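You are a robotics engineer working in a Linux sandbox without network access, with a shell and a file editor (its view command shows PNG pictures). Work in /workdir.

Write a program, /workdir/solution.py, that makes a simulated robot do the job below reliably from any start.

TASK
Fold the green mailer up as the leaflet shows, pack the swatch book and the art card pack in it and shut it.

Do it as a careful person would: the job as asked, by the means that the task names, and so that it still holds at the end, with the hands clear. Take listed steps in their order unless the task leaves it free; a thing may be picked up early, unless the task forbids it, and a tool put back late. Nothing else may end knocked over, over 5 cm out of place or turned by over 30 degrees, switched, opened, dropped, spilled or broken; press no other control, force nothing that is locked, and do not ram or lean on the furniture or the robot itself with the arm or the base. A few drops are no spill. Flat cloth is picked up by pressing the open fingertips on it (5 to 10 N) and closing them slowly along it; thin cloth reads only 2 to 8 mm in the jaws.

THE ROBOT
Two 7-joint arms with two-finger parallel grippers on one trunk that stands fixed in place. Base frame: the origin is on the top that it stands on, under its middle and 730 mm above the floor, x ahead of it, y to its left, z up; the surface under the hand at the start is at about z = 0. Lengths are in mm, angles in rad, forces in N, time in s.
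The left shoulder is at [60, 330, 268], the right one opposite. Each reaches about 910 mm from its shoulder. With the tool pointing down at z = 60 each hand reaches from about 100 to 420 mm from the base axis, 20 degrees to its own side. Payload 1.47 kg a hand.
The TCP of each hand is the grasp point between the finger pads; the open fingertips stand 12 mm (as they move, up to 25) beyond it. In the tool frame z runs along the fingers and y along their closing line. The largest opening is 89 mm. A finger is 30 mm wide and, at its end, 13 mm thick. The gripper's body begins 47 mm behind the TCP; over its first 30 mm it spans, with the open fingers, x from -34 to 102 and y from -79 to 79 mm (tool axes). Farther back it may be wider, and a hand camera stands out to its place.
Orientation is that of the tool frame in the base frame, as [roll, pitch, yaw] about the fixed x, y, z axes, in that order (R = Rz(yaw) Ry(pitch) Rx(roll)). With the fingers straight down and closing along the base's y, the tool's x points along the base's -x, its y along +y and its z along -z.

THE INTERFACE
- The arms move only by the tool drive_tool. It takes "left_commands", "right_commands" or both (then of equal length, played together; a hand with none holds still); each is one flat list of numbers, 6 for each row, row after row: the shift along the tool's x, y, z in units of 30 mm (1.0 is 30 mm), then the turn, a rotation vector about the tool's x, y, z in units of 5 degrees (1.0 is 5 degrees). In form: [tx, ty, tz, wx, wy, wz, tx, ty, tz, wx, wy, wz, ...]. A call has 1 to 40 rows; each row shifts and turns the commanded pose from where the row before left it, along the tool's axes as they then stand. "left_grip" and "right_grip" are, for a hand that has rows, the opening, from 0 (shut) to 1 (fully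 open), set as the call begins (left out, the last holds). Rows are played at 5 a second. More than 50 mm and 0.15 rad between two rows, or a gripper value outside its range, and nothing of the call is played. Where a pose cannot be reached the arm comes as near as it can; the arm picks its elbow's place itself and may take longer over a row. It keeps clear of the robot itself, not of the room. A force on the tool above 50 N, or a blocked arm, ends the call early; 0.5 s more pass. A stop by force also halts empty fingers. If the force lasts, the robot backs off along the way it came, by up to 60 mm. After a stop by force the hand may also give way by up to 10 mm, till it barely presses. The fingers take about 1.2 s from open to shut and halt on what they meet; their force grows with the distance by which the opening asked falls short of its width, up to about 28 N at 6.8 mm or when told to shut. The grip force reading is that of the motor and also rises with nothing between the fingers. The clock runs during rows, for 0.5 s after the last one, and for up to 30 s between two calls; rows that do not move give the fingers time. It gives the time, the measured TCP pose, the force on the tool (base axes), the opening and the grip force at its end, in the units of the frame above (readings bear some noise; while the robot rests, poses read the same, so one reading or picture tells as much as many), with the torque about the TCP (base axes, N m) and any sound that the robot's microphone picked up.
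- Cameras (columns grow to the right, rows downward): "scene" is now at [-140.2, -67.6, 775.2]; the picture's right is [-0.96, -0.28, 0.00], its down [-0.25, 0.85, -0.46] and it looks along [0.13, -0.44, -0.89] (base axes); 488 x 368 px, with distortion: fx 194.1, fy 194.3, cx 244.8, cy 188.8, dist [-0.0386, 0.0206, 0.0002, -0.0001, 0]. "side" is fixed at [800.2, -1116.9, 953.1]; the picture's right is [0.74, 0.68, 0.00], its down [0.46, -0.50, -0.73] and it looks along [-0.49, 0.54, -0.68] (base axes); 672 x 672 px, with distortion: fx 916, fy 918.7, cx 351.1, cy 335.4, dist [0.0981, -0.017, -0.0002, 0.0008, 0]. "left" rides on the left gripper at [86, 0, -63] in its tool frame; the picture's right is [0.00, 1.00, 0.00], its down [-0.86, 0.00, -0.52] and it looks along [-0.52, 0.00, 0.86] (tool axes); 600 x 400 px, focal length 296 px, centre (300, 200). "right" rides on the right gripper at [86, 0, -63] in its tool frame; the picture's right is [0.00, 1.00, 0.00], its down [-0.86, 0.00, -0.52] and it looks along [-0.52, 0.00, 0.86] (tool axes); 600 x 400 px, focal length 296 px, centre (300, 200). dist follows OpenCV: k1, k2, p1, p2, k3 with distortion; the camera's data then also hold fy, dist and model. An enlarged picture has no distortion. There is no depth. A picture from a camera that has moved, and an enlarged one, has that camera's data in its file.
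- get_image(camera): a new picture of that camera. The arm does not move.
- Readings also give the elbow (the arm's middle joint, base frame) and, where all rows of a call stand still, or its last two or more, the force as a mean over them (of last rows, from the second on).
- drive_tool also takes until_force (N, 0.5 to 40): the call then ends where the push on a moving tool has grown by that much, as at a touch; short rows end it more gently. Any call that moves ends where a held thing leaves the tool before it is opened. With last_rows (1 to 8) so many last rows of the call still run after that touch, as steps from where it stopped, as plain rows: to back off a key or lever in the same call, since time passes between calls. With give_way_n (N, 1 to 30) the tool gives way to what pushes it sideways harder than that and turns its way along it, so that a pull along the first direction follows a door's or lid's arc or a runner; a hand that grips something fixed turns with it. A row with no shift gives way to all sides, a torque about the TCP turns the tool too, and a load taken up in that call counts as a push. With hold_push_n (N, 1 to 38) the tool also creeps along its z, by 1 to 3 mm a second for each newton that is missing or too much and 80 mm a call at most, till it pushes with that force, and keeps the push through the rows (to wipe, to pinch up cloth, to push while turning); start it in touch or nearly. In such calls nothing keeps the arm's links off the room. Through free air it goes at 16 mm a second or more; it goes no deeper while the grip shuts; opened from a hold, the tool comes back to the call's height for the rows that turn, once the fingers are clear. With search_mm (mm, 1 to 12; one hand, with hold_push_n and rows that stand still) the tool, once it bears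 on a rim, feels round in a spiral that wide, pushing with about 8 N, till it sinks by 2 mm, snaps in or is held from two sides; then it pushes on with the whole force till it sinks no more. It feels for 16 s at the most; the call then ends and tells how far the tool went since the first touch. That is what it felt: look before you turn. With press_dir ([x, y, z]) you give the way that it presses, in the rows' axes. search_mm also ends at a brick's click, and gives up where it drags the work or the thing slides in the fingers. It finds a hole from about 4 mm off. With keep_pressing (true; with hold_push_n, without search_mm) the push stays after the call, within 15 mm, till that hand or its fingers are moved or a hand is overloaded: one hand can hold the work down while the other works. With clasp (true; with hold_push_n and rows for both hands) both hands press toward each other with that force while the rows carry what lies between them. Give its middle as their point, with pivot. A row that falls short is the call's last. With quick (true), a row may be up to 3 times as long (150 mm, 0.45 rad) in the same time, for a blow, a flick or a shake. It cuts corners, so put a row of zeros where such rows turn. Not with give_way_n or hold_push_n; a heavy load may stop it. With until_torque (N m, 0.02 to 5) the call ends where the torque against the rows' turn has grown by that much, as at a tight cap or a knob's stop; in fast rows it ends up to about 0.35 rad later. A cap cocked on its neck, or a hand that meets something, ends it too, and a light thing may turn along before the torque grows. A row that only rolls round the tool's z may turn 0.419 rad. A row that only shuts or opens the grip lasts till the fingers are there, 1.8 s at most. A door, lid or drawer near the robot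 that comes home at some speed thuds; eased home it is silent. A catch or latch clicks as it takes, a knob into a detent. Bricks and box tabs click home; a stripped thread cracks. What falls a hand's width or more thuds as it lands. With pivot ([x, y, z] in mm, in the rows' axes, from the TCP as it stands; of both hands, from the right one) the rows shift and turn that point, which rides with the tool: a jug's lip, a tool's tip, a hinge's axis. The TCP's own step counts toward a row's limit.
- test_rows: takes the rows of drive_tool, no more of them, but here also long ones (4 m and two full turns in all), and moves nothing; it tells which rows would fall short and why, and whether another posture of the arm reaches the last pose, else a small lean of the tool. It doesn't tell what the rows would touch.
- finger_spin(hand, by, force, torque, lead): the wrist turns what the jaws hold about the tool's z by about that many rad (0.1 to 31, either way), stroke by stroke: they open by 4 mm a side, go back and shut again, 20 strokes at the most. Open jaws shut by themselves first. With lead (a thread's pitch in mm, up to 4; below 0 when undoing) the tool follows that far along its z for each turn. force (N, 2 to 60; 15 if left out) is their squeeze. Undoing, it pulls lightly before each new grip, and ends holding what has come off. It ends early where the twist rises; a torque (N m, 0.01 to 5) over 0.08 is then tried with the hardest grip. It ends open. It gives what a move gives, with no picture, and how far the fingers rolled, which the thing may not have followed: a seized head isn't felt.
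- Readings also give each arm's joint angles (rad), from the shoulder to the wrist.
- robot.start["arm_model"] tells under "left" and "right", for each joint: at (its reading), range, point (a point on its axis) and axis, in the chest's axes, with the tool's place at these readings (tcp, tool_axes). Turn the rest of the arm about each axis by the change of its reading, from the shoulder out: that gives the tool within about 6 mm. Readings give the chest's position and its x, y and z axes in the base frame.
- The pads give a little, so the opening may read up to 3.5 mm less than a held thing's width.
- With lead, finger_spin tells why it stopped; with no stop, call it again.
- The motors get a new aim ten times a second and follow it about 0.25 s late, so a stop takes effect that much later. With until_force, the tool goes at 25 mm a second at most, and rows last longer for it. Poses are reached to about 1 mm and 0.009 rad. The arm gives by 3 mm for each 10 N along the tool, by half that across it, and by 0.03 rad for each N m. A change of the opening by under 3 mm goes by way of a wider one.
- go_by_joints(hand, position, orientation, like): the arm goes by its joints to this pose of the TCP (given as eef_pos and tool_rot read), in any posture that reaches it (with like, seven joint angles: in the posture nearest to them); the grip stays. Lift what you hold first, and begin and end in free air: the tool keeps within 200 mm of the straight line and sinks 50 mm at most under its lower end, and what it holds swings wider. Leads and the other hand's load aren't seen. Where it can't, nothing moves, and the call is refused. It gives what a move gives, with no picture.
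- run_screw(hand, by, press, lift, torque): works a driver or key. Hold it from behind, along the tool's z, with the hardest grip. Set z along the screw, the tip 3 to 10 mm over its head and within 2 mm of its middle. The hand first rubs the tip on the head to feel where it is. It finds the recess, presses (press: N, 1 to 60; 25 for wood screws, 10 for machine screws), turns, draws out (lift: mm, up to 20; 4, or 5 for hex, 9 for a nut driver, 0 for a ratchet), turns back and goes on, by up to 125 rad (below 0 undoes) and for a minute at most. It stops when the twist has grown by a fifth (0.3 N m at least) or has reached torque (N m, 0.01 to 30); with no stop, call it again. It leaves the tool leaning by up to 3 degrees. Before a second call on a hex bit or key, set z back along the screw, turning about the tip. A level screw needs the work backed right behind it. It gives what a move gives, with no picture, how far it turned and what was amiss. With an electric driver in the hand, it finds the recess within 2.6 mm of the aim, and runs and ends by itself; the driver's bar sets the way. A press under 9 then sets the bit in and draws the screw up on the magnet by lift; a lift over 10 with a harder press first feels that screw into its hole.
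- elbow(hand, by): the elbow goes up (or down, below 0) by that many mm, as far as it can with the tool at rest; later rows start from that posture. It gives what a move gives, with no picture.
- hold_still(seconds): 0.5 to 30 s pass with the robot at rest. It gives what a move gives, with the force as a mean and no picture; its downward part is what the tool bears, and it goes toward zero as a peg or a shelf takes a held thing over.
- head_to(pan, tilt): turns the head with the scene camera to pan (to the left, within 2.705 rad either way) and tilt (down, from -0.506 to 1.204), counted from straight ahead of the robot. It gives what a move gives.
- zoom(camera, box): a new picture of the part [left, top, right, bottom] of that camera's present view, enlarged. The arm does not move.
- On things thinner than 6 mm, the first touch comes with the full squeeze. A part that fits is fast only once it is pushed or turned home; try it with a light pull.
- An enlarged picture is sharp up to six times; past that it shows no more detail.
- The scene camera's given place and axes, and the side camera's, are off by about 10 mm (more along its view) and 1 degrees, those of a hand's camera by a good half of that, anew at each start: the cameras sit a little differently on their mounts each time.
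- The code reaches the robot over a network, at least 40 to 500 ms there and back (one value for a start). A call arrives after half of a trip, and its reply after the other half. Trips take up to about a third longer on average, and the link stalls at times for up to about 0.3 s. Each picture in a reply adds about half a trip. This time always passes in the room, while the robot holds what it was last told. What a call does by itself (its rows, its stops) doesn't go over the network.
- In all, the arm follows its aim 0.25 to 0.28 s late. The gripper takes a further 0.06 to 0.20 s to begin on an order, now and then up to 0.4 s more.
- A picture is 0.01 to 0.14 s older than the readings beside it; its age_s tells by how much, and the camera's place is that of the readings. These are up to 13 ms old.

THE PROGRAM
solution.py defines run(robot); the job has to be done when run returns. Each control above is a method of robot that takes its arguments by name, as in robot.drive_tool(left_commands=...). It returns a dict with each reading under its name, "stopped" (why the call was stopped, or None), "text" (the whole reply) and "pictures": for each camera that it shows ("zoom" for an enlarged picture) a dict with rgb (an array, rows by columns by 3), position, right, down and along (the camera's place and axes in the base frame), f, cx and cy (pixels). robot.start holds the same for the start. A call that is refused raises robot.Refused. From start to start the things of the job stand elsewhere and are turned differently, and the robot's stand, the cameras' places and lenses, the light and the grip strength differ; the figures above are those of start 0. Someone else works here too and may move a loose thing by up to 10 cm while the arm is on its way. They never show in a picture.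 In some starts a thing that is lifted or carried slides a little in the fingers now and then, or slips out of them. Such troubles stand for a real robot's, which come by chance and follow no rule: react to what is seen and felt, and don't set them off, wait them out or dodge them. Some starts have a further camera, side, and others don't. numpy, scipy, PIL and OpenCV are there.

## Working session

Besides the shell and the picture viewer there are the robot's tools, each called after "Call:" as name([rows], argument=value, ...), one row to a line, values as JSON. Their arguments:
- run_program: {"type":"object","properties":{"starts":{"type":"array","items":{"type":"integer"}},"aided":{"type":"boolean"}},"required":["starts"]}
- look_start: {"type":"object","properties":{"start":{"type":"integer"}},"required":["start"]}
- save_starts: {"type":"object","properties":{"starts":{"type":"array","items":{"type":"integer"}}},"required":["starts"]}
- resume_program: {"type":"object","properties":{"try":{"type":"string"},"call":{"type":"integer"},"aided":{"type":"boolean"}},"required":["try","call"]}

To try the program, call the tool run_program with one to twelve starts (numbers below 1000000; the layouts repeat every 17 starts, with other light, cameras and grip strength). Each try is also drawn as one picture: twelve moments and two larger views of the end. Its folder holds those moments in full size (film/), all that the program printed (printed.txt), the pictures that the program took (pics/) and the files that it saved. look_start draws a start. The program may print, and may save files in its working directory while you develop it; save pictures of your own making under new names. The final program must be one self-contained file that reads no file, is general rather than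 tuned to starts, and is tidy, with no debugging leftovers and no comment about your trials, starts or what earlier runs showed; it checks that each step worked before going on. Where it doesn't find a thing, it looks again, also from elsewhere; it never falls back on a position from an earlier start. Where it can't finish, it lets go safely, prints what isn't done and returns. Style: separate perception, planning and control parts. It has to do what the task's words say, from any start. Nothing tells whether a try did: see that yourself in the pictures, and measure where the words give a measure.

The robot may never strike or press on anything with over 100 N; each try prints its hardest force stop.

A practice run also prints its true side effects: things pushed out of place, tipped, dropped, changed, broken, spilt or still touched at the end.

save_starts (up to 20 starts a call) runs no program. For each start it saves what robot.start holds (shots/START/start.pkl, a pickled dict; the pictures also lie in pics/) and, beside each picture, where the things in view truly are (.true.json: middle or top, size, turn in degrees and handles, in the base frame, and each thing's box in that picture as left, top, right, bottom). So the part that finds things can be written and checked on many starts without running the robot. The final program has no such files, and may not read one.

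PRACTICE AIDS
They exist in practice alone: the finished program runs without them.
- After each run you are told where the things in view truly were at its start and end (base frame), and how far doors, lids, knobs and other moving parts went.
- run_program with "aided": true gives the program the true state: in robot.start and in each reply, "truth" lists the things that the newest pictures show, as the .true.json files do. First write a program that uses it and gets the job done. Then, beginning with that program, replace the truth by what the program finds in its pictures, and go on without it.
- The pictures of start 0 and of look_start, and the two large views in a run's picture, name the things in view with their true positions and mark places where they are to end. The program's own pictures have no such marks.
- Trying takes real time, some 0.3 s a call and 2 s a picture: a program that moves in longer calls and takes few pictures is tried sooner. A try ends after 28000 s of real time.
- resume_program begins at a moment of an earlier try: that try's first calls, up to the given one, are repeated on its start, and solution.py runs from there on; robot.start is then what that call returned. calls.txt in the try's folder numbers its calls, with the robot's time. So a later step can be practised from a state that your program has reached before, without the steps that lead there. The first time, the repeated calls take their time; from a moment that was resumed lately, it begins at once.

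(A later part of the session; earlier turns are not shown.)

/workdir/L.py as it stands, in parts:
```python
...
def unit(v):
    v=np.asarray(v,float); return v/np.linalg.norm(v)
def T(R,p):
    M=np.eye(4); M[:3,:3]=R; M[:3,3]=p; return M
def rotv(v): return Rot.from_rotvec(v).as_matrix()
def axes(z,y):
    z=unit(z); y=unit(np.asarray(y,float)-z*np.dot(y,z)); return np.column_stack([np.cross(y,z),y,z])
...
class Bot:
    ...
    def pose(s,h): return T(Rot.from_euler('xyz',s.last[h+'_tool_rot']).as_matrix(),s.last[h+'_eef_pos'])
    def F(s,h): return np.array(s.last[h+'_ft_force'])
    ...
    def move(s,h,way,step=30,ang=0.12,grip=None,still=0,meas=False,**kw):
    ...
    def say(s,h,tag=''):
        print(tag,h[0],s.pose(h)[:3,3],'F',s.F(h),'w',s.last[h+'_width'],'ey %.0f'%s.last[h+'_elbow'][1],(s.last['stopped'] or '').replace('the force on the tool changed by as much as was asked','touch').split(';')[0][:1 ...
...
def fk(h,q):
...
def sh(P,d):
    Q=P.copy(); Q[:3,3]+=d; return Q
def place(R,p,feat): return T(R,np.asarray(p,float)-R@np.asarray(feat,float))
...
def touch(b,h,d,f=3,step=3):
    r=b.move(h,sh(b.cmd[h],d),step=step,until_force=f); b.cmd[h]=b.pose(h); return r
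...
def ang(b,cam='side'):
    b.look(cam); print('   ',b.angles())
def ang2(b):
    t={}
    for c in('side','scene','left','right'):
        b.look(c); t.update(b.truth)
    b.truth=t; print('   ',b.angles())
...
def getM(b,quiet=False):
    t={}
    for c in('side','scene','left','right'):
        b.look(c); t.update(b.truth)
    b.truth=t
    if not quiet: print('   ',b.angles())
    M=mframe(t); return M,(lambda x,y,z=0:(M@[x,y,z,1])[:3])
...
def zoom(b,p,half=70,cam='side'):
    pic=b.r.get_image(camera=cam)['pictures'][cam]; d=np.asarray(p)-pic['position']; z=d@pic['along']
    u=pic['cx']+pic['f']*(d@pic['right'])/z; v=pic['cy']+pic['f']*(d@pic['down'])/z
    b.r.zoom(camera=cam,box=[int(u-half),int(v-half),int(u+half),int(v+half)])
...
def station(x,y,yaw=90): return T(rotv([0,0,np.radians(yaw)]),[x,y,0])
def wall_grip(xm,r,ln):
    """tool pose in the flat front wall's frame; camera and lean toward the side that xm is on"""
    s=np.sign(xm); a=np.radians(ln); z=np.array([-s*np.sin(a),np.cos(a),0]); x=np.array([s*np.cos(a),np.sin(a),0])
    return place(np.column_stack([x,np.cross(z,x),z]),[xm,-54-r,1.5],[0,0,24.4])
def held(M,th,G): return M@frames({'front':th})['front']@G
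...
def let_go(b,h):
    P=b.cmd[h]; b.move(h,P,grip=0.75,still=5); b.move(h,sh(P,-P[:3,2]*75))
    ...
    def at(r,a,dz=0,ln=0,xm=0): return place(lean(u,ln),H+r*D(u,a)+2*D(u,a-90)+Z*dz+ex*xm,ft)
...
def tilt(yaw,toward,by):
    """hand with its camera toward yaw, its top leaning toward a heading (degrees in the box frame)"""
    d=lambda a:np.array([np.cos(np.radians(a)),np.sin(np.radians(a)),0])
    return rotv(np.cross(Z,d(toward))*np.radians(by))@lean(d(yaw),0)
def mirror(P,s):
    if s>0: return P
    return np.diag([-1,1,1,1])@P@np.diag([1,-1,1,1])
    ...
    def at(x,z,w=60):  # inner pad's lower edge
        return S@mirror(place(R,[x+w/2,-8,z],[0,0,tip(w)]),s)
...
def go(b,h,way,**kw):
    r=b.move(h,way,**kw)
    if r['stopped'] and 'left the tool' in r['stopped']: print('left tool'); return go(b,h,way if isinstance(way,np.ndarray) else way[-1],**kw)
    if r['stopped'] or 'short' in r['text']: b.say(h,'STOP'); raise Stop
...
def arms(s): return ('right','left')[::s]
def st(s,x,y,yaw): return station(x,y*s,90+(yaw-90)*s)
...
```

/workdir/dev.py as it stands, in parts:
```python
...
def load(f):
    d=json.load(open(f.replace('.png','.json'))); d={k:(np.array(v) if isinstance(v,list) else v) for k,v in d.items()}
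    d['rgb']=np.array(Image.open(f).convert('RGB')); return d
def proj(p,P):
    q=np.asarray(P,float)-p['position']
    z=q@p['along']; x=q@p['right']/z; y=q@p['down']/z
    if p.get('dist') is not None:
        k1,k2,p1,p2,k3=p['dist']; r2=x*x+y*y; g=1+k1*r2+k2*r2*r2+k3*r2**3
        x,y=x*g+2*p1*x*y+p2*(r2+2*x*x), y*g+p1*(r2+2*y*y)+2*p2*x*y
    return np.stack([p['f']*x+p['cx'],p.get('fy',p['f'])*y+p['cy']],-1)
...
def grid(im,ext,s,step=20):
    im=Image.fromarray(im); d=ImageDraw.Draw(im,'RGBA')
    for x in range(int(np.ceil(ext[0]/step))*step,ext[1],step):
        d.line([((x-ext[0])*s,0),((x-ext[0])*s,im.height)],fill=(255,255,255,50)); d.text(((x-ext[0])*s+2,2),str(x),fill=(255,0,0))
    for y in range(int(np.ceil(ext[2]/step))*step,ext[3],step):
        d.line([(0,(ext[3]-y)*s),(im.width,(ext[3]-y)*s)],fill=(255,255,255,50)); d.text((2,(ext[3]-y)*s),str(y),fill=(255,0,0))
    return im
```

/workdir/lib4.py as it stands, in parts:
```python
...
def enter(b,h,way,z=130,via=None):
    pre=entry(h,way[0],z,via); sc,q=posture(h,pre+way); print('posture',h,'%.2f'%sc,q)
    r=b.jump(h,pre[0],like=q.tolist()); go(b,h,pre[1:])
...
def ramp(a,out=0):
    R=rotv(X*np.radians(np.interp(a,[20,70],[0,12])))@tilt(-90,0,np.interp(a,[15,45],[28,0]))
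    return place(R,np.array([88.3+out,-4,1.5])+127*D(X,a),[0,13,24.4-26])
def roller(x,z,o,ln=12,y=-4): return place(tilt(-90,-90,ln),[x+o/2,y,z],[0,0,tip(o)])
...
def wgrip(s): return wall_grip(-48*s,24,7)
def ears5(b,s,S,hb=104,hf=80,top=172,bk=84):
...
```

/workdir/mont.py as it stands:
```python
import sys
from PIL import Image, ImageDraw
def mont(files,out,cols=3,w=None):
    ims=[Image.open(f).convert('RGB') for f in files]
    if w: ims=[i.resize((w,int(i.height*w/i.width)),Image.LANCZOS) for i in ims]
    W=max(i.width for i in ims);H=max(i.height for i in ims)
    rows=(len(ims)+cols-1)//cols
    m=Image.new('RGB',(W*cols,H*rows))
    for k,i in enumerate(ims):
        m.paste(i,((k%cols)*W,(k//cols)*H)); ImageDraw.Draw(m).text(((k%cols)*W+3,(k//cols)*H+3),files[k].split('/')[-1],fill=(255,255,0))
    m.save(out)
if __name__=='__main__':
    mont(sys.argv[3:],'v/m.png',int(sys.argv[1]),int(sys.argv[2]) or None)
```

Call:
resume_program(try="045_start6", call=195, aided=true)

```text
start 6: the program ran to its end; ended at 321 s after 27 calls; force stops 0; side effects: mailer front is still touched; picture: runs/049_start6/film.png
truly, at the start (base frame, mm): green mailer middle [265.0, -9.0, 2.0], turned 92.0 degrees; swatch book middle [246.0, -392.0, 9.0], turned 88.0 degrees; green mailer inside top [261.0, -9.0, 3.0], turned 92.0 degrees; art card pack middle [262.0, 266.0, 9.0], turned 38.0 degrees; green mailer right front ear middle [344.0, 104.0, 2.0], turned to -0.0 degrees (shut 90.0, open 0.0); green mailer front wall middle [349.0, -5.0, 2.0], turned to -0.0 degrees (shut 90.0, open 0.0); green mailer right outer wall middle [260.0, 110.0, 2.0], turned to -0.0 degrees (shut 90.0, open 0.0); green mailer right wall top middle [259.0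, 144.0, 2.0], turned to 0.0 degrees (shut 90.0, open 0.0); green mailer right inner wall middle [257.0, 177.0, 2.0], turned to 0.0 degrees (shut 90.0, open 0.0); green mailer left front ear middle [353.0, -114.0, 2.0], turned to -0.0 degrees (shut 90.0, open 0.0); green mailer left inner wall middle [273.0, -195.0, 2.0], turned to 0.0 degrees (shut 90.0, open 0.0); green mailer right back ear middle [178.0, 96.0, 2.0], turned to 0.0 degrees (shut 90.0, open 0.0); green mailer left wall top middle [272.0, -161.0, 2.0], turned to 0.0 degrees (shut 90.0, open 0.0); green mailer back wall middle [181.0, -12.0, 2.0], turned to -0.0 degrees (shut 90.0, open 0.0); green mailer left outer wall middle [271.0, -128.0, 2.0], turned to -0.0 degrees (shut 90.0, open 0.0); green mailer left back ear middle [187.0, -121.0, 2.0], turned to 0.0 degrees (shut 90.0, open 0.0)
truly, at the end (base frame, mm): green mailer middle [222.0, -26.0, 2.0], turned 65.0 degrees; swatch book middle [246.0, -392.0, 9.0], turned 88.0 degrees; green mailer inside top [218.0, -24.0, 3.0], turned 65.0 degrees; art card pack middle [262.0, 266.0, 9.0], turned 38.0 degrees; green mailer left front ear middle [226.0, -147.0, 31.0], turned to -1.0 degrees (shut 90.0, open 0.0); green mailer front wall middle [271.0, -49.0, 32.0], turned to 88.1 degrees (shut 90.0, open 0.0); green mailer right lid wing middle [205.0, 92.0, 115.0], turned to 1.4 degrees (shut 90.0, open 0.0); green mailer right wall top middle [258.0, 52.0, 63.0], turned to 87.6 degrees (shut 90.0, open 0.0); green mailer left outer wall middle [171.0, -133.0, 2.0], turned to 0.6 degrees (shut 90.0, open 0.0); green mailer lid middle [162.0, 3.0, 114.0], turned to 0.6 degrees (shut 90.0, open 0.0); green mailer right inner wall middle [256.0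, 48.0, 33.0], turned to 91.7 degrees (shut 90.0, open 0.0); green mailer right outer wall middle [259.0, 55.0, 32.0], turned to 89.5 degrees (shut 90.0, open 0.0); green mailer left wall top middle [157.0, -164.0, 2.0], turned to 1.2 degrees (shut 90.0, open 0.0); green mailer right back ear middle [227.0, 66.0, 33.0], turned to 89.4 degrees (shut 90.0, open 0.0); green mailer right front ear middle [286.0, 38.0, 31.0], turned to 89.4 degrees (shut 90.0, open 0.0); green mailer tuck flap middle [155.0, 6.0, 193.0], turned to 0.7 degrees (shut 90.0, open 0.0)
truly, parts that move: green mailer right front ear turns from 90 (shut) to 0 (open) degrees: -0 at the start, -0 to 89.6 on the way, 89.4 at the end; green mailer front wall turns from 90 (shut) to 0 (open) degrees: -0 at the start, -0 to 88.1 on the way, 88.1 at the end; green mailer right outer wall turns from 90 (shut) to 0 (open) degrees: -0 at the start, -0 to 90.1 on the way, 89.5 at the end; green mailer right wall top turns from 90 (shut) to 0 (open) degrees: 0 at the start, 0 to 88.1 on the way, 87.6 at the end; green mailer right inner wall turns from 90 (shut) to 0 (open) degrees: 0 at the start, 0 to 104.8 on the way, 91.7 at the end; green mailer left front ear turns from 90 (shut) to 0 (open) degrees: -0 at the start, -1 to -0 on the way, -1 at the end; green mailer left inner wall turns from 90 (shut) to 0 (open) degrees: 0 at the start, 0 to 0 on the way, 0 at the end; green mailer right back ear turns from 90 (shut) to 0 (open) degrees: 0 at the start, 0 to 90.7 on the way, 89.4 at the end
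 l [263.2  45.4  91.9] F [-0.3  0.   0. ] w 0.1 ey 182 stopped in row 3 (left hand): touch
    front=88 back=82 bear+=90 fear+=90 outer+=90 top+=75 inner+=104 ?tuck,bear-,wing-,inner- M=[222.0, -26.0, 2.0] 65.0 tilt 0
 l [263.6  45.8  91.6] F [-0.9  0.1  3.7] w 0.1 ey 182 
    front=88 back=82 bear+=90 fear+=90 outer+=90 top+=74 inner+=105 ?tuck,bear-,wing-,inner- M=[222.0, -26.0, 2.0] 65.0 tilt 0
 l [263.7  46.1  91.3] F [-4.2  0.9  7.6] w 0.1 ey 185 
    front=88 back=82 bear+=90 fear+=90 outer+=90 top+=76 inner+=104 ?tuck,bear-,wing-,inner- M=[222.0, -26.0, 2.0] 65.0 tilt 0
 l [263.6  45.9  90.8] F [-3.9  1.5 12. ] w 0.1 ey 186 
    front=88 back=83 bear+=89 fear+=90 outer+=90 top+=79 inner+=100 ?tuck,bear-,wing-,inner- M=[222.0, -26.0, 2.0] 65.0 tilt 0
SOUND heard: click, click
 l [263.6  45.6  90.8] F [-5.5  4.  16.2] w 0.1 ey 186 
    front=88 back=83 bear+=90 fear+=90 outer+=90 top+=80 inner+=99 ?tuck,bear-,wing-,inner- M=[222.0, -26.0, 2.0] 65.0 tilt 0
 l [263.6  45.3  90.6] F [-7.2  3.8 22.2] w 0.1 ey 186 
    front=88 back=83 bear+=90 fear+=90 outer+=90 top+=81 inner+=98 ?tuck,bear-,wing-,inner- M=[222.0, -26.0, 2.0] 65.0 tilt 0
 l [263.5  45.   90.1] F [-7.1  4.7 26.7] w 0.1 ey 186 
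    front=88 back=83 bear+=91 fear+=90 outer+=90 top+=84 inner+=96 ?tuck,bear-,wing-,inner- M=[222.0, -26.0, 2.0] 65.0 tilt 0
 l [263.6  44.8  89.7] F [-9.6  5.4 32. ] w 0.1 ey 186 
    front=88 back=83 bear+=90 fear+=90 outer+=90 top+=87 inner+=93 ?tuck,bear-,wing-,inner- M=[222.0, -26.0, 2.0] 65.0 tilt 0
    front=88 bear+=89 fear+=89 outer+=90 top+=88 inner+=92 ?back,bear-,wing-,inner- M=[222.0, -26.0, 2.0] 65.0 tilt 0
```

```bash
cd /workdir && sh pr 12
```

```text
runs/049_start6
222 321.0 s zoom
 l [263.2  45.4  91.9] F [-0.3  0.   0. ] w 0.1 ey 182 stopped in row 3 (left hand): touch
    front=88 back=82 bear+=90 fear+=90 outer+=90 top+=75 inner+=104 M=[222.0, -26.0, 2.0] 65.0 tilt 0
 l [263.6  45.8  91.6] F [-0.9  0.1  3.7] w 0.1 ey 182 
    front=88 back=82 bear+=90 fear+=90 outer+=90 top+=74 inner+=105 M=[222.0, -26.0, 2.0] 65.0 tilt 0
 l [263.7  46.1  91.3] F [-4.2  0.9  7.6] w 0.1 ey 185 
    front=88 back=82 bear+=90 fear+=90 outer+=90 top+=76 inner+=104 M=[222.0, -26.0, 2.0] 65.0 tilt 0
 l [263.6  45.9  90.8] F [-3.9  1.5 12. ] w 0.1 ey 186 
    front=88 back=83 bear+=89 fear+=90 outer+=90 top+=79 inner+=100 M=[222.0, -26.0, 2.0] 65.0 tilt 0
SOUND heard: click, click
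 l [263.6  45.6  90.8] F [-5.5  4.  16.2] w 0.1 ey 186 
    front=88 back=83 bear+=90 fear+=90 outer+=90 top+=80 inner+=99 M=[222.0, -26.0, 2.0] 65.0 tilt 0
 l [263.6  45.3  90.6] F [-7.2  3.8 22.2] w 0.1 ey 186 
```

```bash
cd /workdir
cat >> lib4.py <<'EOF'
def side5(b,s,S,hw=88,far=133):
    A,B=arms(s); G=wgrip(s); w=lambda P:S@mirror(P,s); at=lambda *a:w(roller(*a))
    go(b,A,held(S,hw,G),step=15)
    up=[w(ramp(a)) for a in np.linspace(22,90,8)]
    enter(b,B,[sh(w(ramp(15,45)),Z*70),w(ramp(15,45))]+up+[at(72,104,60),at(44,67,60),at(77,20,16)],z=150); go(b,B,w(ramp(15,45)),grip=0)
    piv=np.array([-far*s,0,0]); R=rotv(-Y*s*43/(far+217)); go(b,A,held(S@T(R,piv-R@piv),hw,G))
    go(b,B,w(ramp(16,0)),step=12); go(b,A,held(S,hw,G)); ang(b)
    go(b,B,up,step=12); b.say(B,'up'); ang(b)
    go(b,B,[at(115,104,0)]); go(b,B,[at(104,104,60)],grip=60/89,still=3)
    go(b,B,[at(72,104,60),at(53,89,60),at(44,67,60)],step=10); b.say(B); ang(b)
    for x,z,o in((46,44,56),(56,28,42),(68,20,27)):
        go(b,B,at(x,z,o),grip=o/89,step=6,still=3); b.say(B,(x,z)); ang(b)
    lock5(b,s,S)
def lock5(b,s,S):
    A,B=arms(s); at=lambda *a:S@mirror(roller(*a),s)
    for x,z,o,g in((75,18,17,14),(79,18,11,7),(80,18,10,0),(78,18,13,13)):
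        go(b,B,at(x,z,o),grip=g/89,step=6,still=4); b.say(B,(x,z)); ang(b)
    P=at(70,20,30); go(b,B,P,grip=30/89,still=3); ang(b); go(b,B,sh(P,-P[:3,2]*70)); ang(b)
    P=S@mirror(place(tilt(-90,-90,10),[84,0,66],[0,0,24.4]),s)
    go(b,B,sh(P,Z*12),grip=0,still=4); touch(b,B,-Z*20,3); b.say(B); ang(b)
    for i in range(4):
        r=go(b,B,sh(b.cmd[B],-Z*4),step=2); b.say(B)
        if b.F(B)[2]>26: break
    go(b,B,sh(P,Z*60)); ang2(b)
EOF
cat > exp.py <<'EOF'
def job(b):
    S=station(222,25,90)
    go(b,'left',T(b.cmd['left'][:3,:3],[330,250,200]))
    go(b,'right',held(S,86,wall_grip(-55,24,5)),step=15); let_go(b,'right'); go(b,'right',sh(b.cmd['right'],[60,-200,60]))
    M,W=getM(b); G=wgrip(-1); P=held(M,86,G); up=-P[:3,2]
    S1=st(-1,222,-25,52); S2=st(-1,222,-25,68)
    enter(b,'left',[sh(P,up*70),P,held(S1,88,G),held(S2,88,G)])
    b.move('left',b.cmd['left'],grip=0.6,still=3); go(b,'left',P); b.move('left',P,grip=0,still=6); b.say('left','grip')
    ears5(b,-1,S1,86,84)
    side5(b,-1,S2,87,92)
EOF
sh mk
```

```text
(no output)
```

Call:
resume_program(try="049_start6", call=222, aided=true)

```text
start 6: the program ran to its end; ended at 443 s after 84 calls; force stops 0; side effects: mailer front is still touched; picture: runs/050_start6/film.png
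truly, at the start (base frame, mm): green mailer middle [265.0, -9.0, 2.0], turned 92.0 degrees; swatch book middle [246.0, -392.0, 9.0], turned 88.0 degrees; green mailer inside top [261.0, -9.0, 3.0], turned 92.0 degrees; art card pack middle [262.0, 266.0, 9.0], turned 38.0 degrees; green mailer right front ear middle [344.0, 104.0, 2.0], turned to -0.0 degrees (shut 90.0, open 0.0); green mailer front wall middle [349.0, -5.0, 2.0], turned to -0.0 degrees (shut 90.0, open 0.0); green mailer right outer wall middle [260.0, 110.0, 2.0], turned to -0.0 degrees (shut 90.0, open 0.0); green mailer right wall top middle [259.0, 144.0, 2.0], turned to 0.0 degrees (shut 90.0, open 0.0); green mailer right inner wall middle [257.0, 177.0, 2.0], turned to 0.0 degrees (shut 90.0, open 0.0); green mailer left front ear middle [353.0, -114.0, 2.0], turned to -0.0 degrees (shut 90.0, open 0.0); green mailer left inner wall middle [273.0, -195.0, 2.0], turned to 0.0 degrees (shut 90.0, open 0.0); green mailer right back ear middle [178.0, 96.0, 2.0], turned to 0.0 degrees (shut 90.0, open 0.0); green mailer left wall top middle [272.0, -161.0, 2.0], turned to 0.0 degrees (shut 90.0, open 0.0); green mailer back wall middle [181.0, -12.0, 2.0], turned to -0.0 degrees (shut 90.0, open 0.0); green mailer left outer wall middle [271.0, -128.0, 2.0], turned to -0.0 degrees (shut 90.0, open 0.0); green mailer left back ear middle [187.0, -121.0, 2.0], turned to 0.0 degrees (shut 90.0, open 0.0)
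truly, at the end (base frame, mm): green mailer middle [222.0, 26.0, 2.0], turned 112.0 degrees; swatch book middle [246.0, -392.0, 9.0], turned 88.0 degrees; green mailer inside top [218.0, 25.0, 4.0], turned 112.0 degrees; art card pack middle [262.0, 266.0, 9.0], turned 38.0 degrees; green mailer right front ear middle [219.0, 117.0, 34.0], turned to 89.4 degrees (shut 90.0, open 0.0); green mailer front wall middle [273.0, 47.0, 33.0], turned to 86.9 degrees (shut 90.0, open 0.0); green mailer right inner wall middle [191.0, 101.0, 34.0], turned to 91.9 degrees (shut 90.0, open 0.0); green mailer right wall top middle [190.0, 105.0, 64.0], turned to 87.4 degrees (shut 90.0, open 0.0); green mailer right outer wall middle [188.0, 108.0, 34.0], turned to 89.5 degrees (shut 90.0, open 0.0); green mailer left lid wing middle [198.0, -92.0, 115.0], turned to 1.0 degrees (shut 90.0, open 0.0); green mailer left wall top middle [254.0, -53.0, 63.0], turned to 89.2 degrees (shut 90.0, open 0.0); green mailer right back ear middle [159.0, 92.0, 34.0], turned to 89.4 degrees (shut 90.0, open 0.0); green mailer lid middle [160.0, 0.0, 115.0], turned to -0.6 degrees (shut 90.0, open 0.0); green mailer left inner wall middle [252.0, -50.0, 33.0], turned to 90.1 degrees (shut 90.0, open 0.0); green mailer left outer wall middle [255.0, -56.0, 33.0], turned to 89.5 degrees (shut 90.0, open 0.0); green mailer left front ear middle [283.0, -41.0, 32.0], turned to 89.4 degrees (shut 90.0, open 0.0)
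truly, parts that move: green mailer right front ear turns from 90 (shut) to 0 (open) degrees: -0 at the start, -0 to 89.6 on the way, 89.4 at the end; green mailer front wall turns from 90 (shut) to 0 (open) degrees: -0 at the start, -0 to 88.1 on the way, 86.9 at the end; green mailer right outer wall turns from 90 (shut) to 0 (open) degrees: -0 at the start, -0 to 90.1 on the way, 89.5 at the end; green mailer right wall top turns from 90 (shut) to 0 (open) degrees: 0 at the start, 0 to 88.1 on the way, 87.4 at the end; green mailer right inner wall turns from 90 (shut) to 0 (open) degrees: 0 at the start, 0 to 104.8 on the way, 91.9 at the end; green mailer left front ear turns from 90 (shut) to 0 (open) degrees: -0 at the start, -1 to 166.3 on the way, 89.4 at the end; green mailer left inner wall turns from 90 (shut) to 0 (open) degrees: 0 at the start, 0 to 109.3 on the way, 90.1 at the end; green mailer right back ear turns from 90 (shut) to 0 (open) degrees: 0 at the start, 0 to 90.7 on the way, 89.4 at the end
[257.5 -39.2  66.4] F [-0.5  0.5  2.6] w 55.8 ey -286 
    front=86 bear+=89 fear+=89 outer+=90 top+=87 inner+=92 bear-=90 fear-=90 outer-=90 top-=90 inner-=32 ?back,lid,tuck,wing+ M=[222.0, 25.0, 3.0] 112.0 tilt 1
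(56, 28) r [259.4 -42.5  52.5] F [0.6 0.8 1.7] w 42.0 ey -282 
    front=86 bear+=89 fear+=89 outer+=90 top+=87 inner+=92 bear-=90 fear-=90 outer-=90 top-=91 inner-=55 ?back,lid,tuck,wing+ M=[222.0, 25.0, 3.0] 112.0 tilt 1
(68, 20) r [260.5 -45.8  45.5] F [-1.4  2.9  3.2] w 27.3 ey -283 
    front=86 back=84 bear+=89 fear+=89 outer+=90 top+=87 inner+=92 bear-=89 fear-=90 outer-=90 top-=92 inner-=71 ?lid,tuck,wing+,wing- M=[222.0, 25.0, 3.0] 112.0 tilt 1
(75, 18) r [261.8 -47.3  44.5] F [-2.2  1.8  8.2] w 16.0 ey -283 
    front=87 bear+=89 fear+=89 outer+=90 top+=87 inner+=92 bear-=89 fear-=89 outer-=89 top-=74 inner-=98 ?back,lid,tuck,wing+ M=[222.0, 25.0, 2.0] 112.0 tilt 0
(79, 18) r [262.4 -49.7  44.1] F [1.2 1.1 6.3] w 9.0 ey -282 
    front=87 bear+=89 fear+=89 outer+=90 top+=87 inner+=92 bear-=90 fear-=90 outer-=90 top-=71 inner-=109 ?back,lid,tuck,wing+ M=[221.0, 26.0, 2.0] 112.0 tilt 1
(80, 18) r [262.7 -49.9  44. ] F [-0.6  1.2  6.1] w 9.0 ey -282 
    front=87 bear+=89 fear+=89 outer+=90 top+=87 inner+=92 bear-=90 fear-=90 outer-=90 top-=71 inner-=109 ?back,lid,tuck,wing+ M=[222.0, 26.0, 2.0] 112.0 tilt 1
(78, 18) r [261.6 -50.6  42.7] F [ 0.1  0.4 -0.9] w 12.4 ey -284 
    front=87 bear+=89 fear+=89 outer+=90 top+=87 inner+=92 bear-=90 fear-=90 outer-=90 top-=74 inner-=106 ?back,lid,tuck,wing+ M=[222.0, 25.0, 3.0] 112.0 tilt 0
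    front=87 bear+=89 fear+=89 outer+=90 top+=87 inner+=92 bear-=90 fear-=90 outer-=90 top-=74 inner-=105 ?back,lid,tuck,wing+ M=[222.0, 25.0, 3.0] 112.0 tilt 0
    front=87 bear+=89 fear+=89 outer+=90 top+=87 inner+=92 bear-=90 fear-=90 outer-=90 top-=74 inner-=105 ?back,lid,tuck,wing+ M=[222.0, 25.0, 3.0] 112.0 tilt 0
SOUND heard: click, click
 r [256.8 -52.2  91.8] F [-0.4 -1.3  0.2] w 0.1 ey -294 stopped in row 6 (right hand): touch
    front=87 bear+=89 fear+=89 outer+=90 top+=87 inner+=92 bear-=89 fear-=89 outer-=90 top-=82 inner-=98 ?back,lid,tuck,wing+ M=[222.0, 26.0, 2.0] 112.0 tilt 1
 r [256.6 -51.1  90.7] F [-5.  -2.   9.9] w 0.1 ey -298 
 r [256.6 -50.6  90.2] F [-6.7 -4.3 18.3] w 0.1 ey -298 
 r [256.6 -50.5  89.8] F [-9.9 -8.7 30.9] w 0.1 ey -294 
    front=87 bear+=89 fear+=89 outer+=90 top+=87 inner+=92 fear-=89 outer-=90 top-=89 inner-=90 ?back,tuck,wing+,bear- M=[222.0, 26.0, 2.0] 112.0 tilt 1
```

```bash
cd /workdir && sh pr | sed 's/fear+=[0-9]* outer+=90 //; s/bear+=[0-9]* //' | sed -n '1,4p;13,60p'
```

```text
runs/050_start6
306 443.1 s get_image
    top+=88 inner+=92 bear-=-13 M=[222.0, 25.0, 2.0] 91.0 tilt 0
posture left 0.59 [ 0.3 -0.4  0.5  2.7  0.2  0.8  2.2]
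    front=85 back=83 top+=88 inner+=92 bear-=144 M=[220.0, 27.0, 2.0] 128.0 tilt 1
bear r [242.4 -41.4  60.7] F [ 0.6 -0.3  0.2] w 0.0 ey -259 
    front=85 back=83 top+=88 inner+=92 bear-=161 M=[220.0, 27.0, 3.0] 128.0 tilt 1
    front=85 back=83 top+=88 inner+=92 bear-=85 M=[221.0, 26.0, 2.0] 128.0 tilt 1
fear r [294.2 -30.2  51.9] F [ 0.4 -0.8 -0.7] w 0.0 ey -274 
    front=85 top+=88 inner+=92 bear-=85 fear-=121 M=[221.0, 26.0, 4.0] 128.0 tilt 1
fear r [291.2 -24.9  52.1] F [ 3.8 -5.8  0. ] w 0.0 ey -272 
    front=85 top+=88 inner+=92 bear-=85 fear-=127 M=[221.0, 29.0, 3.0] 128.0 tilt 1
fear r [288.2 -12.1  53.3] F [ 1.3 -2.6  4.5] w 0.0 ey -271 
    front=85 back=84 top+=88 inner+=92 bear-=85 fear-=149 M=[222.0, 28.0, 3.0] 129.0 tilt 1
fear r [289.9  -2.2  51.5] F [ 0.3 -0.8 -0.1] w 0.0 ey -269 
    front=85 back=84 top+=88 inner+=92 bear-=85 fear-=166 M=[222.0, 26.0, 4.0] 128.0 tilt 1
    front=85 back=84 top+=88 inner+=92 bear-=85 fear-=88 M=[222.0, 26.0, 4.0] 128.0 tilt 1
posture right 0.61 [-0.1 -0.5  0.5  2.7  0.3  0.9 -0.2]
    front=86 back=84 top+=88 inner+=92 bear-=85 fear-=88 outer-=10 top-=6 inner-=5 M=[222.0, 25.0, 3.0] 112.0 tilt 1
up r [262.7 -68.2 126. ] F [ 0.  -1.  -0.4] w 0.0 ey -301 
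    front=86 top+=88 inner+=92 bear-=88 fear-=89 outer-=85 top-=7 inner-=6 M=[222.0, 25.0, 3.0] 112.0 tilt 1
 r [256.8 -40.5  88.5] F [0.9 0.2 1.9] w 59.9 ey -289 
    front=86 top+=87 inner+=92 bear-=90 fear-=90 outer-=90 top-=80 inner-=11 M=[222.0, 25.0, 3.0] 112.0 tilt 1
(46, 44) r [257.5 -39.2  66.4] F [-0.5  0.5  2.6] w 55.8 ey -286 
    front=86 top+=87 inner+=92 bear-=90 fear-=90 outer-=90 top-=90 inner-=32 M=[222.0, 25.0, 3.0] 112.0 tilt 1
(56, 28) r [259.4 -42.5  52.5] F [0.6 0.8 1.7] w 42.0 ey -282 
    front=86 top+=87 inner+=92 bear-=90 fear-=90 outer-=90 top-=91 inner-=55 M=[222.0, 25.0, 3.0] 112.0 tilt 1
(68, 20) r [260.5 -45.8  45.5] F [-1.4  2.9  3.2] w 27.3 ey -283 
    front=86 back=84 top+=87 inner+=92 bear-=89 fear-=90 outer-=90 top-=92 inner-=71 M=[222.0, 25.0, 3.0] 112.0 tilt 1
(75, 18) r [261.8 -47.3  44.5] F [-2.2  1.8  8.2] w 16.0 ey -283 
    front=87 top+=87 inner+=92 bear-=89 fear-=89 outer-=89 top-=74 inner-=98 M=[222.0, 25.0, 2.0] 112.0 tilt 0
(79, 18) r [262.4 -49.7  44.1] F [1.2 1.1 6.3] w 9.0 ey -282 
    front=87 top+=87 inner+=92 bear-=90 fear-=90 outer-=90 top-=71 inner-=109 M=[221.0, 26.0, 2.0] 112.0 tilt 1
(80, 18) r [262.7 -49.9  44. ] F [-0.6  1.2  6.1] w 9.0 ey -282 
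    front=87 top+=87 inner+=92 bear-=90 fear-=90 outer-=90 top-=71 inner-=109 M=[222.0, 26.0, 2.0] 112.0 tilt 1
(78, 18) r [261.6 -50.6  42.7] F [ 0.1  0.4 -0.9] w 12.4 ey -284 
    front=87 top+=87 inner+=92 bear-=90 fear-=90 outer-=90 top-=74 inner-=106 M=[222.0, 25.0, 3.0] 112.0 tilt 0
    front=87 top+=87 inner+=92 bear-=90 fear-=90 outer-=90 top-=74 inner-=105 M=[222.0, 25.0, 3.0] 112.0 tilt 0
    front=87 top+=87 inner+=92 bear-=90 fear-=90 outer-=90 top-=74 inner-=105 M=[222.0, 25.0, 3.0] 112.0 tilt 0
SOUND heard: click, click
 r [256.8 -52.2  91.8] F [-0.4 -1.3  0.2] w 0.1 ey -294 stopped in row 6 (right hand): touch
    front=87 top+=87 inner+=92 bear-=89 fear-=89 outer-=90 top-=82 inner-=98 M=[222.0, 26.0, 2.0] 112.0 tilt 1
 r [256.6 -51.1  90.7] F [-5.  -2.   9.9] w 0.1 ey -298 
 r [256.6 -50.6  90.2] F [-6.7 -4.3 18.3] w 0.1 ey -298 
 r [256.6 -50.5  89.8] F [-9.9 -8.7 30.9] w 0.1 ey -294 
    front=87 top+=87 inner+=92 fear-=89 outer-=90 top-=89 inner-=90 M=[222.0, 26.0, 2.0] 112.0 tilt 1
```

```bash
cd /workdir
cat > exp.py <<'EOF'
def job(b):
    pic=b.r.get_image(camera='side')['pictures']['side']; p=np.array([330,-200,230.])
    v=unit(p-pic['position']); z=unit(-Z+v*v[2]); R=axes(z,np.cross(z,v))
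    print(v,R); B='right'
    go(b,B,T(b.cmd[B][:3,:3],p))
    R2=[R,R@np.diag([-1,-1,1])]; R=min(R2,key=lambda r:np.linalg.norm(Rot.from_matrix(r.T@b.cmd[B][:3,:3]).as_rotvec()))
    go(b,B,T(R,p)); import pickle; out=[]
    for w in(0,30,55,64,88):
        go(b,B,b.cmd[B],grip=w/89,still=6); zoom(b,p-R[:,2]*40,75); out.append((w,b.pose(B)))
    go(b,B,T(R@rotv(Z*np.pi/2),p),grip=0); zoom(b,p-R[:,2]*40,75); out.append((0,b.pose(B)))
    pickle.dump(out,open('g.pkl','wb'))
EOF
sh mk
```

```text
(no output)
```

Call:
resume_program(try="050_start6", call=306, aided=true)

```text
start 6: the program ran to its end; ended at 448 s after 7 calls; force stops 0; side effects: mailer front is still touched; picture: runs/051_start6/film.png
truly, at the start (base frame, mm): green mailer middle [265.0, -9.0, 2.0], turned 92.0 degrees; swatch book middle [246.0, -392.0, 9.0], turned 88.0 degrees; green mailer inside top [261.0, -9.0, 3.0], turned 92.0 degrees; art card pack middle [262.0, 266.0, 9.0], turned 38.0 degrees; green mailer right front ear middle [344.0, 104.0, 2.0], turned to -0.0 degrees (shut 90.0, open 0.0); green mailer front wall middle [349.0, -5.0, 2.0], turned to -0.0 degrees (shut 90.0, open 0.0); green mailer right outer wall middle [260.0, 110.0, 2.0], turned to -0.0 degrees (shut 90.0, open 0.0); green mailer right wall top middle [259.0, 144.0, 2.0], turned to 0.0 degrees (shut 90.0, open 0.0); green mailer right inner wall middle [257.0, 177.0, 2.0], turned to 0.0 degrees (shut 90.0, open 0.0); green mailer left front ear middle [353.0, -114.0, 2.0], turned to -0.0 degrees (shut 90.0, open 0.0); green mailer left inner wall middle [273.0, -195.0, 2.0], turned to 0.0 degrees (shut 90.0, open 0.0); green mailer right back ear middle [178.0, 96.0,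 2.0], turned to 0.0 degrees (shut 90.0, open 0.0); green mailer left wall top middle [272.0, -161.0, 2.0], turned to 0.0 degrees (shut 90.0, open 0.0); green mailer back wall middle [181.0, -12.0, 2.0], turned to -0.0 degrees (shut 90.0, open 0.0); green mailer left outer wall middle [271.0, -128.0, 2.0], turned to -0.0 degrees (shut 90.0, open 0.0); green mailer left back ear middle [187.0, -121.0, 2.0], turned to 0.0 degrees (shut 90.0, open 0.0)
truly, at the end (base frame, mm): green mailer middle [222.0, 26.0, 2.0], turned 112.0 degrees; swatch book middle [246.0, -392.0, 9.0], turned 88.0 degrees; green mailer inside top [218.0, 25.0, 4.0], turned 112.0 degrees; art card pack middle [262.0, 266.0, 9.0], turned 38.0 degrees; green mailer right front ear middle [219.0, 117.0, 33.0], turned to 89.4 degrees (shut 90.0, open 0.0); green mailer front wall middle [273.0, 47.0, 33.0], turned to 86.9 degrees (shut 90.0, open 0.0); green mailer right inner wall middle [191.0, 101.0, 34.0], turned to 92.0 degrees (shut 90.0, open 0.0); green mailer right wall top middle [190.0, 105.0, 64.0], turned to 87.4 degrees (shut 90.0, open 0.0); green mailer right outer wall middle [189.0, 108.0, 33.0], turned to 89.5 degrees (shut 90.0, open 0.0); green mailer back wall middle [169.0, 4.0, 33.0], turned to 84.1 degrees (shut 90.0, open 0.0); green mailer left front ear middle [283.0, -41.0, 33.0], turned to 89.4 degrees (shut 90.0, open 0.0); green mailer left inner wall middle [253.0, -50.0, 33.0], turned to 90.3 degrees (shut 90.0, open 0.0); green mailer left wall top middle [254.0, -53.0, 63.0], turned to 89.0 degrees (shut 90.0, open 0.0); green mailer right lid wing middle [123.0, 93.0, 115.0], turned to 1.2 degrees (shut 90.0, open 0.0); green mailer lid middle [160.0, 1.0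, 115.0], turned to -0.5 degrees (shut 90.0, open 0.0); green mailer left outer wall middle [255.0, -56.0, 33.0], turned to 89.5 degrees (shut 90.0, open 0.0)
truly, parts that move: green mailer right front ear turns from 90 (shut) to 0 (open) degrees: -0 at the start, -0 to 89.4 on the way, 89.4 at the end; green mailer front wall turns from 90 (shut) to 0 (open) degrees: -0 at the start, -0 to 88.1 on the way, 86.9 at the end; green mailer right outer wall turns from 90 (shut) to 0 (open) degrees: -0 at the start, -0 to 89.5 on the way, 89.5 at the end; green mailer right wall top turns from 90 (shut) to 0 (open) degrees: 0 at the start, 0 to 87.6 on the way, 87.4 at the end; green mailer right inner wall turns from 90 (shut) to 0 (open) degrees: 0 at the start, 0 to 92 on the way, 92 at the end; green mailer left front ear turns from 90 (shut) to 0 (open) degrees: -0 at the start, -1 to 166.3 on the way, 89.4 at the end; green mailer left inner wall turns from 90 (shut) to 0 (open) degrees: 0 at the start, 0 to 109.9 on the way, 90.3 at the end; green mailer right back ear turns from 90 (shut) to 0 (open) degrees: 0 at the start, 0 to 89.4 on the way, 89.4 at the end
[-0.5 -0.7 -0.5] [[-0.5 -0.8  0.3]
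 [-0.7  0.5  0.4]
 [-0.5 -0.  -0.9]]
!! 446.9 stopped in row 7 (right hand): the arm was blocked (forearm on something outside); the commanded pose is now the measure
STOP r [ 331.7 -199.1  229.6] F [-0.6 -0.8  0.9] w 0.0 ey -357 stopped in row 7 (right hand): the arm was blocked (forearm on something outside)
    front=87 back=84 bear+=89 fear+=89 outer+=90 top+=87 inner+=92 fear-=89 outer-=90 top-=89 inner-=90 ?tuck,bear-,wing- M=[222.0, 26.0, 2.0] 112.0 tilt 0
```

```bash
cd /workdir && cat > t6.py <<'EOF'
from dev import *
import pickle
d=sorted(glob.glob('runs/*'))[-1]; G=pickle.load(open(d+'/g.pkl','rb')); fs=sorted(glob.glob(d+'/pics/*zoom.png')); ims=[]
for k,((w,P),f) in enumerate(zip(G,fs)):
    p=load(f); s=2.4; ext=(-110,110,-50,140)
    A,B=np.meshgrid(np.arange(ext[0],ext[1],1/s),np.arange(ext[3],ext[2],-1/s))
    pts=P[:3,3]+A[...,None]*P[:3,1 if k<5 else 0]-B[...,None]*P[:3,2]
    uv=proj(p,pts).astype(np.float32)-0.5; ims.append(grid(cv2.remap(p['rgb'],uv[...,0],uv[...,1],cv2.INTER_CUBIC),ext,s))
W,H=ims[0].size; m=Image.new('RGB',(W*3,H*2))
for k,i in enumerate(ims): m.paste(i,(k%3*W,k//3*H))
m.save('v/m.png')
EOF
python3 t6.py
```

```text
Traceback (most recent call last):
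  File "/workdir/t6.py", line 3, in <module>
    d=sorted(glob.glob('runs/*'))[-1]; G=pickle.load(open(d+'/g.pkl','rb')); fs=sorted(glob.glob(d+'/pics/*zoom.png')); ims=[]
                                                     ~~~~^^^^^^^^^^^^^^^^^
FileNotFoundError: [Errno 2] No such file or directory: 'runs/051_start6/g.pkl'
```

View /workdir/v/m.png

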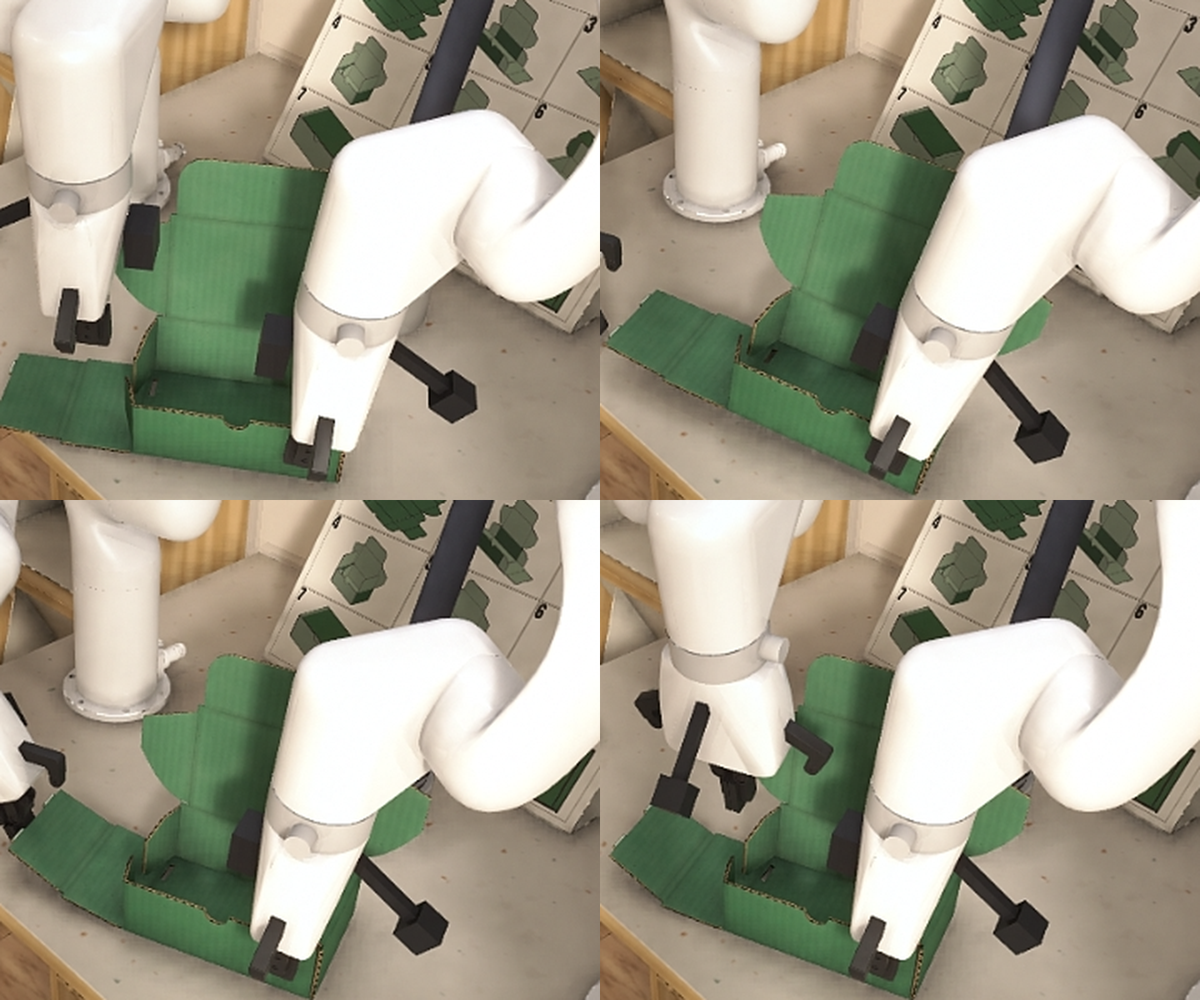

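```bash
cd /workdir && ls runs/051_start6/pics runs/051_start6/film; python3 mont.py 2 0 $(ls runs/051_start6/pics/*side.png | tail -1) $(ls runs/051_start6/film/*.png | tail -1); grep -i "hardest\|stops so" -r runs/051_start6/*.txt | head; python3 - <<'EOF'
import pickle
from L import *
for l in pickle.load(open('runs/051_start6/log.pkl','rb')): print(l[0],l[1],l[4],fk(l[0],l[4])[2][3:])
EOF
```

```text
runs/051_start6/film:
00_321s.png
01_339s.png
02_339s.png
03_361s.png
04_380s.png
05_400s.png
06_400s.png
07_425s.png
08_447s.png
09_448s.png
10_448s.png
11_448s.png

runs/051_start6/pics:
354_right.json
354_right.png
355_side.json
355_side.png
358_side.json
358_side.png
360_scene.json
360_scene.png
361_left.json
361_left.png
362_right.json
362_right.png
right [0.213, -0.267, 0.675, 2.47, 0.281, 1.061, 0.312] [0.07, -0.461, 0.325, 2.423, 0.141, 1.339, -0.079] [[ -26.7 -319.3  552.5]
 [ 299.  -205.6  487. ]
 [ 299.  -205.6  487. ]
 [ 354.5 -189.5  378.2]]
right [0.07, -0.461, 0.325, 2.423, 0.141, 1.339, -0.079] [0.194, -0.829, 0.127, 2.773, 0.337, 0.981, -0.674] [[-118.7 -358.3  504.3]
 [ 216.1 -267.3  450.5]
 [ 216.1 -267.3  450.5]
 [ 306.4 -235.6  372.8]]
```

View /workdir/v/m.png

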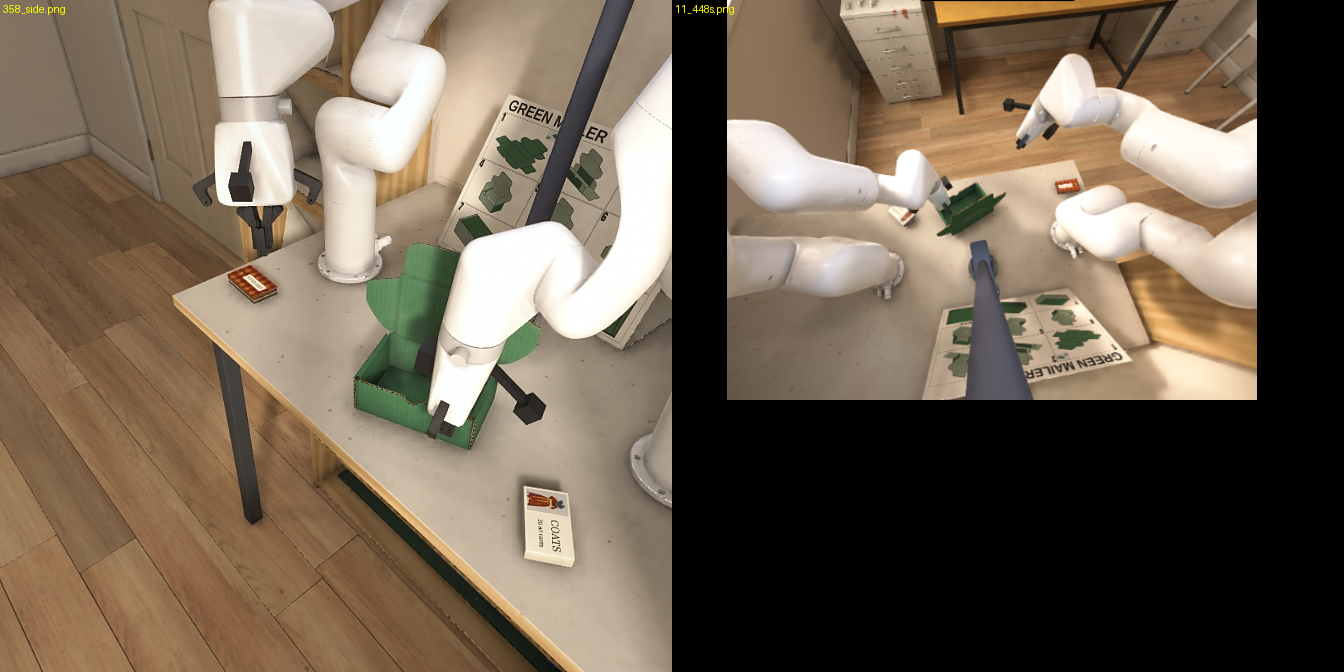

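```bash
cd /workdir && cat > t6.py <<'EOF'
from dev import *
from L import fk
import pickle
def draw(p,lines,sc):
    im=Image.fromarray(p['rgb']).resize((p['rgb'].shape[1]*sc//2,p['rgb'].shape[0]*sc//2),Image.LANCZOS); d=ImageDraw.Draw(im)
    for pts,c,t in lines:
        pts=np.array(pts,float); pts=np.vstack([np.linspace(a,b,12) for a,b in zip(pts,pts[1:])]); ok=(pts-p['position'])@p['along']>80; uv=proj(p,pts[ok])*sc/2
        if len(uv)>1: d.line([tuple(u) for u in uv],fill=c); d.text(tuple(uv[0]),t,fill=c)
    return im
L=[([(x,-485,0),(x,-485,700)],'red',str(x)) for x in(-300,-200,-100,0,100)]+[([(300,-485,z),(-300,-485,z)],'blue',str(z)) for z in(0,250,500)]
a=draw(load('runs/051_start6/pics/358_side.png'),L,2); b=draw(load('runs/051_start6/pics/360_scene.png'),L,4)
m=Image.new('RGB',(a.width+b.width,736)); m.paste(a,(0,0)); m.paste(b,(a.width,0)); m.save('v/m.png')
EOF
python3 t6.py
```

```text
(no output)
```

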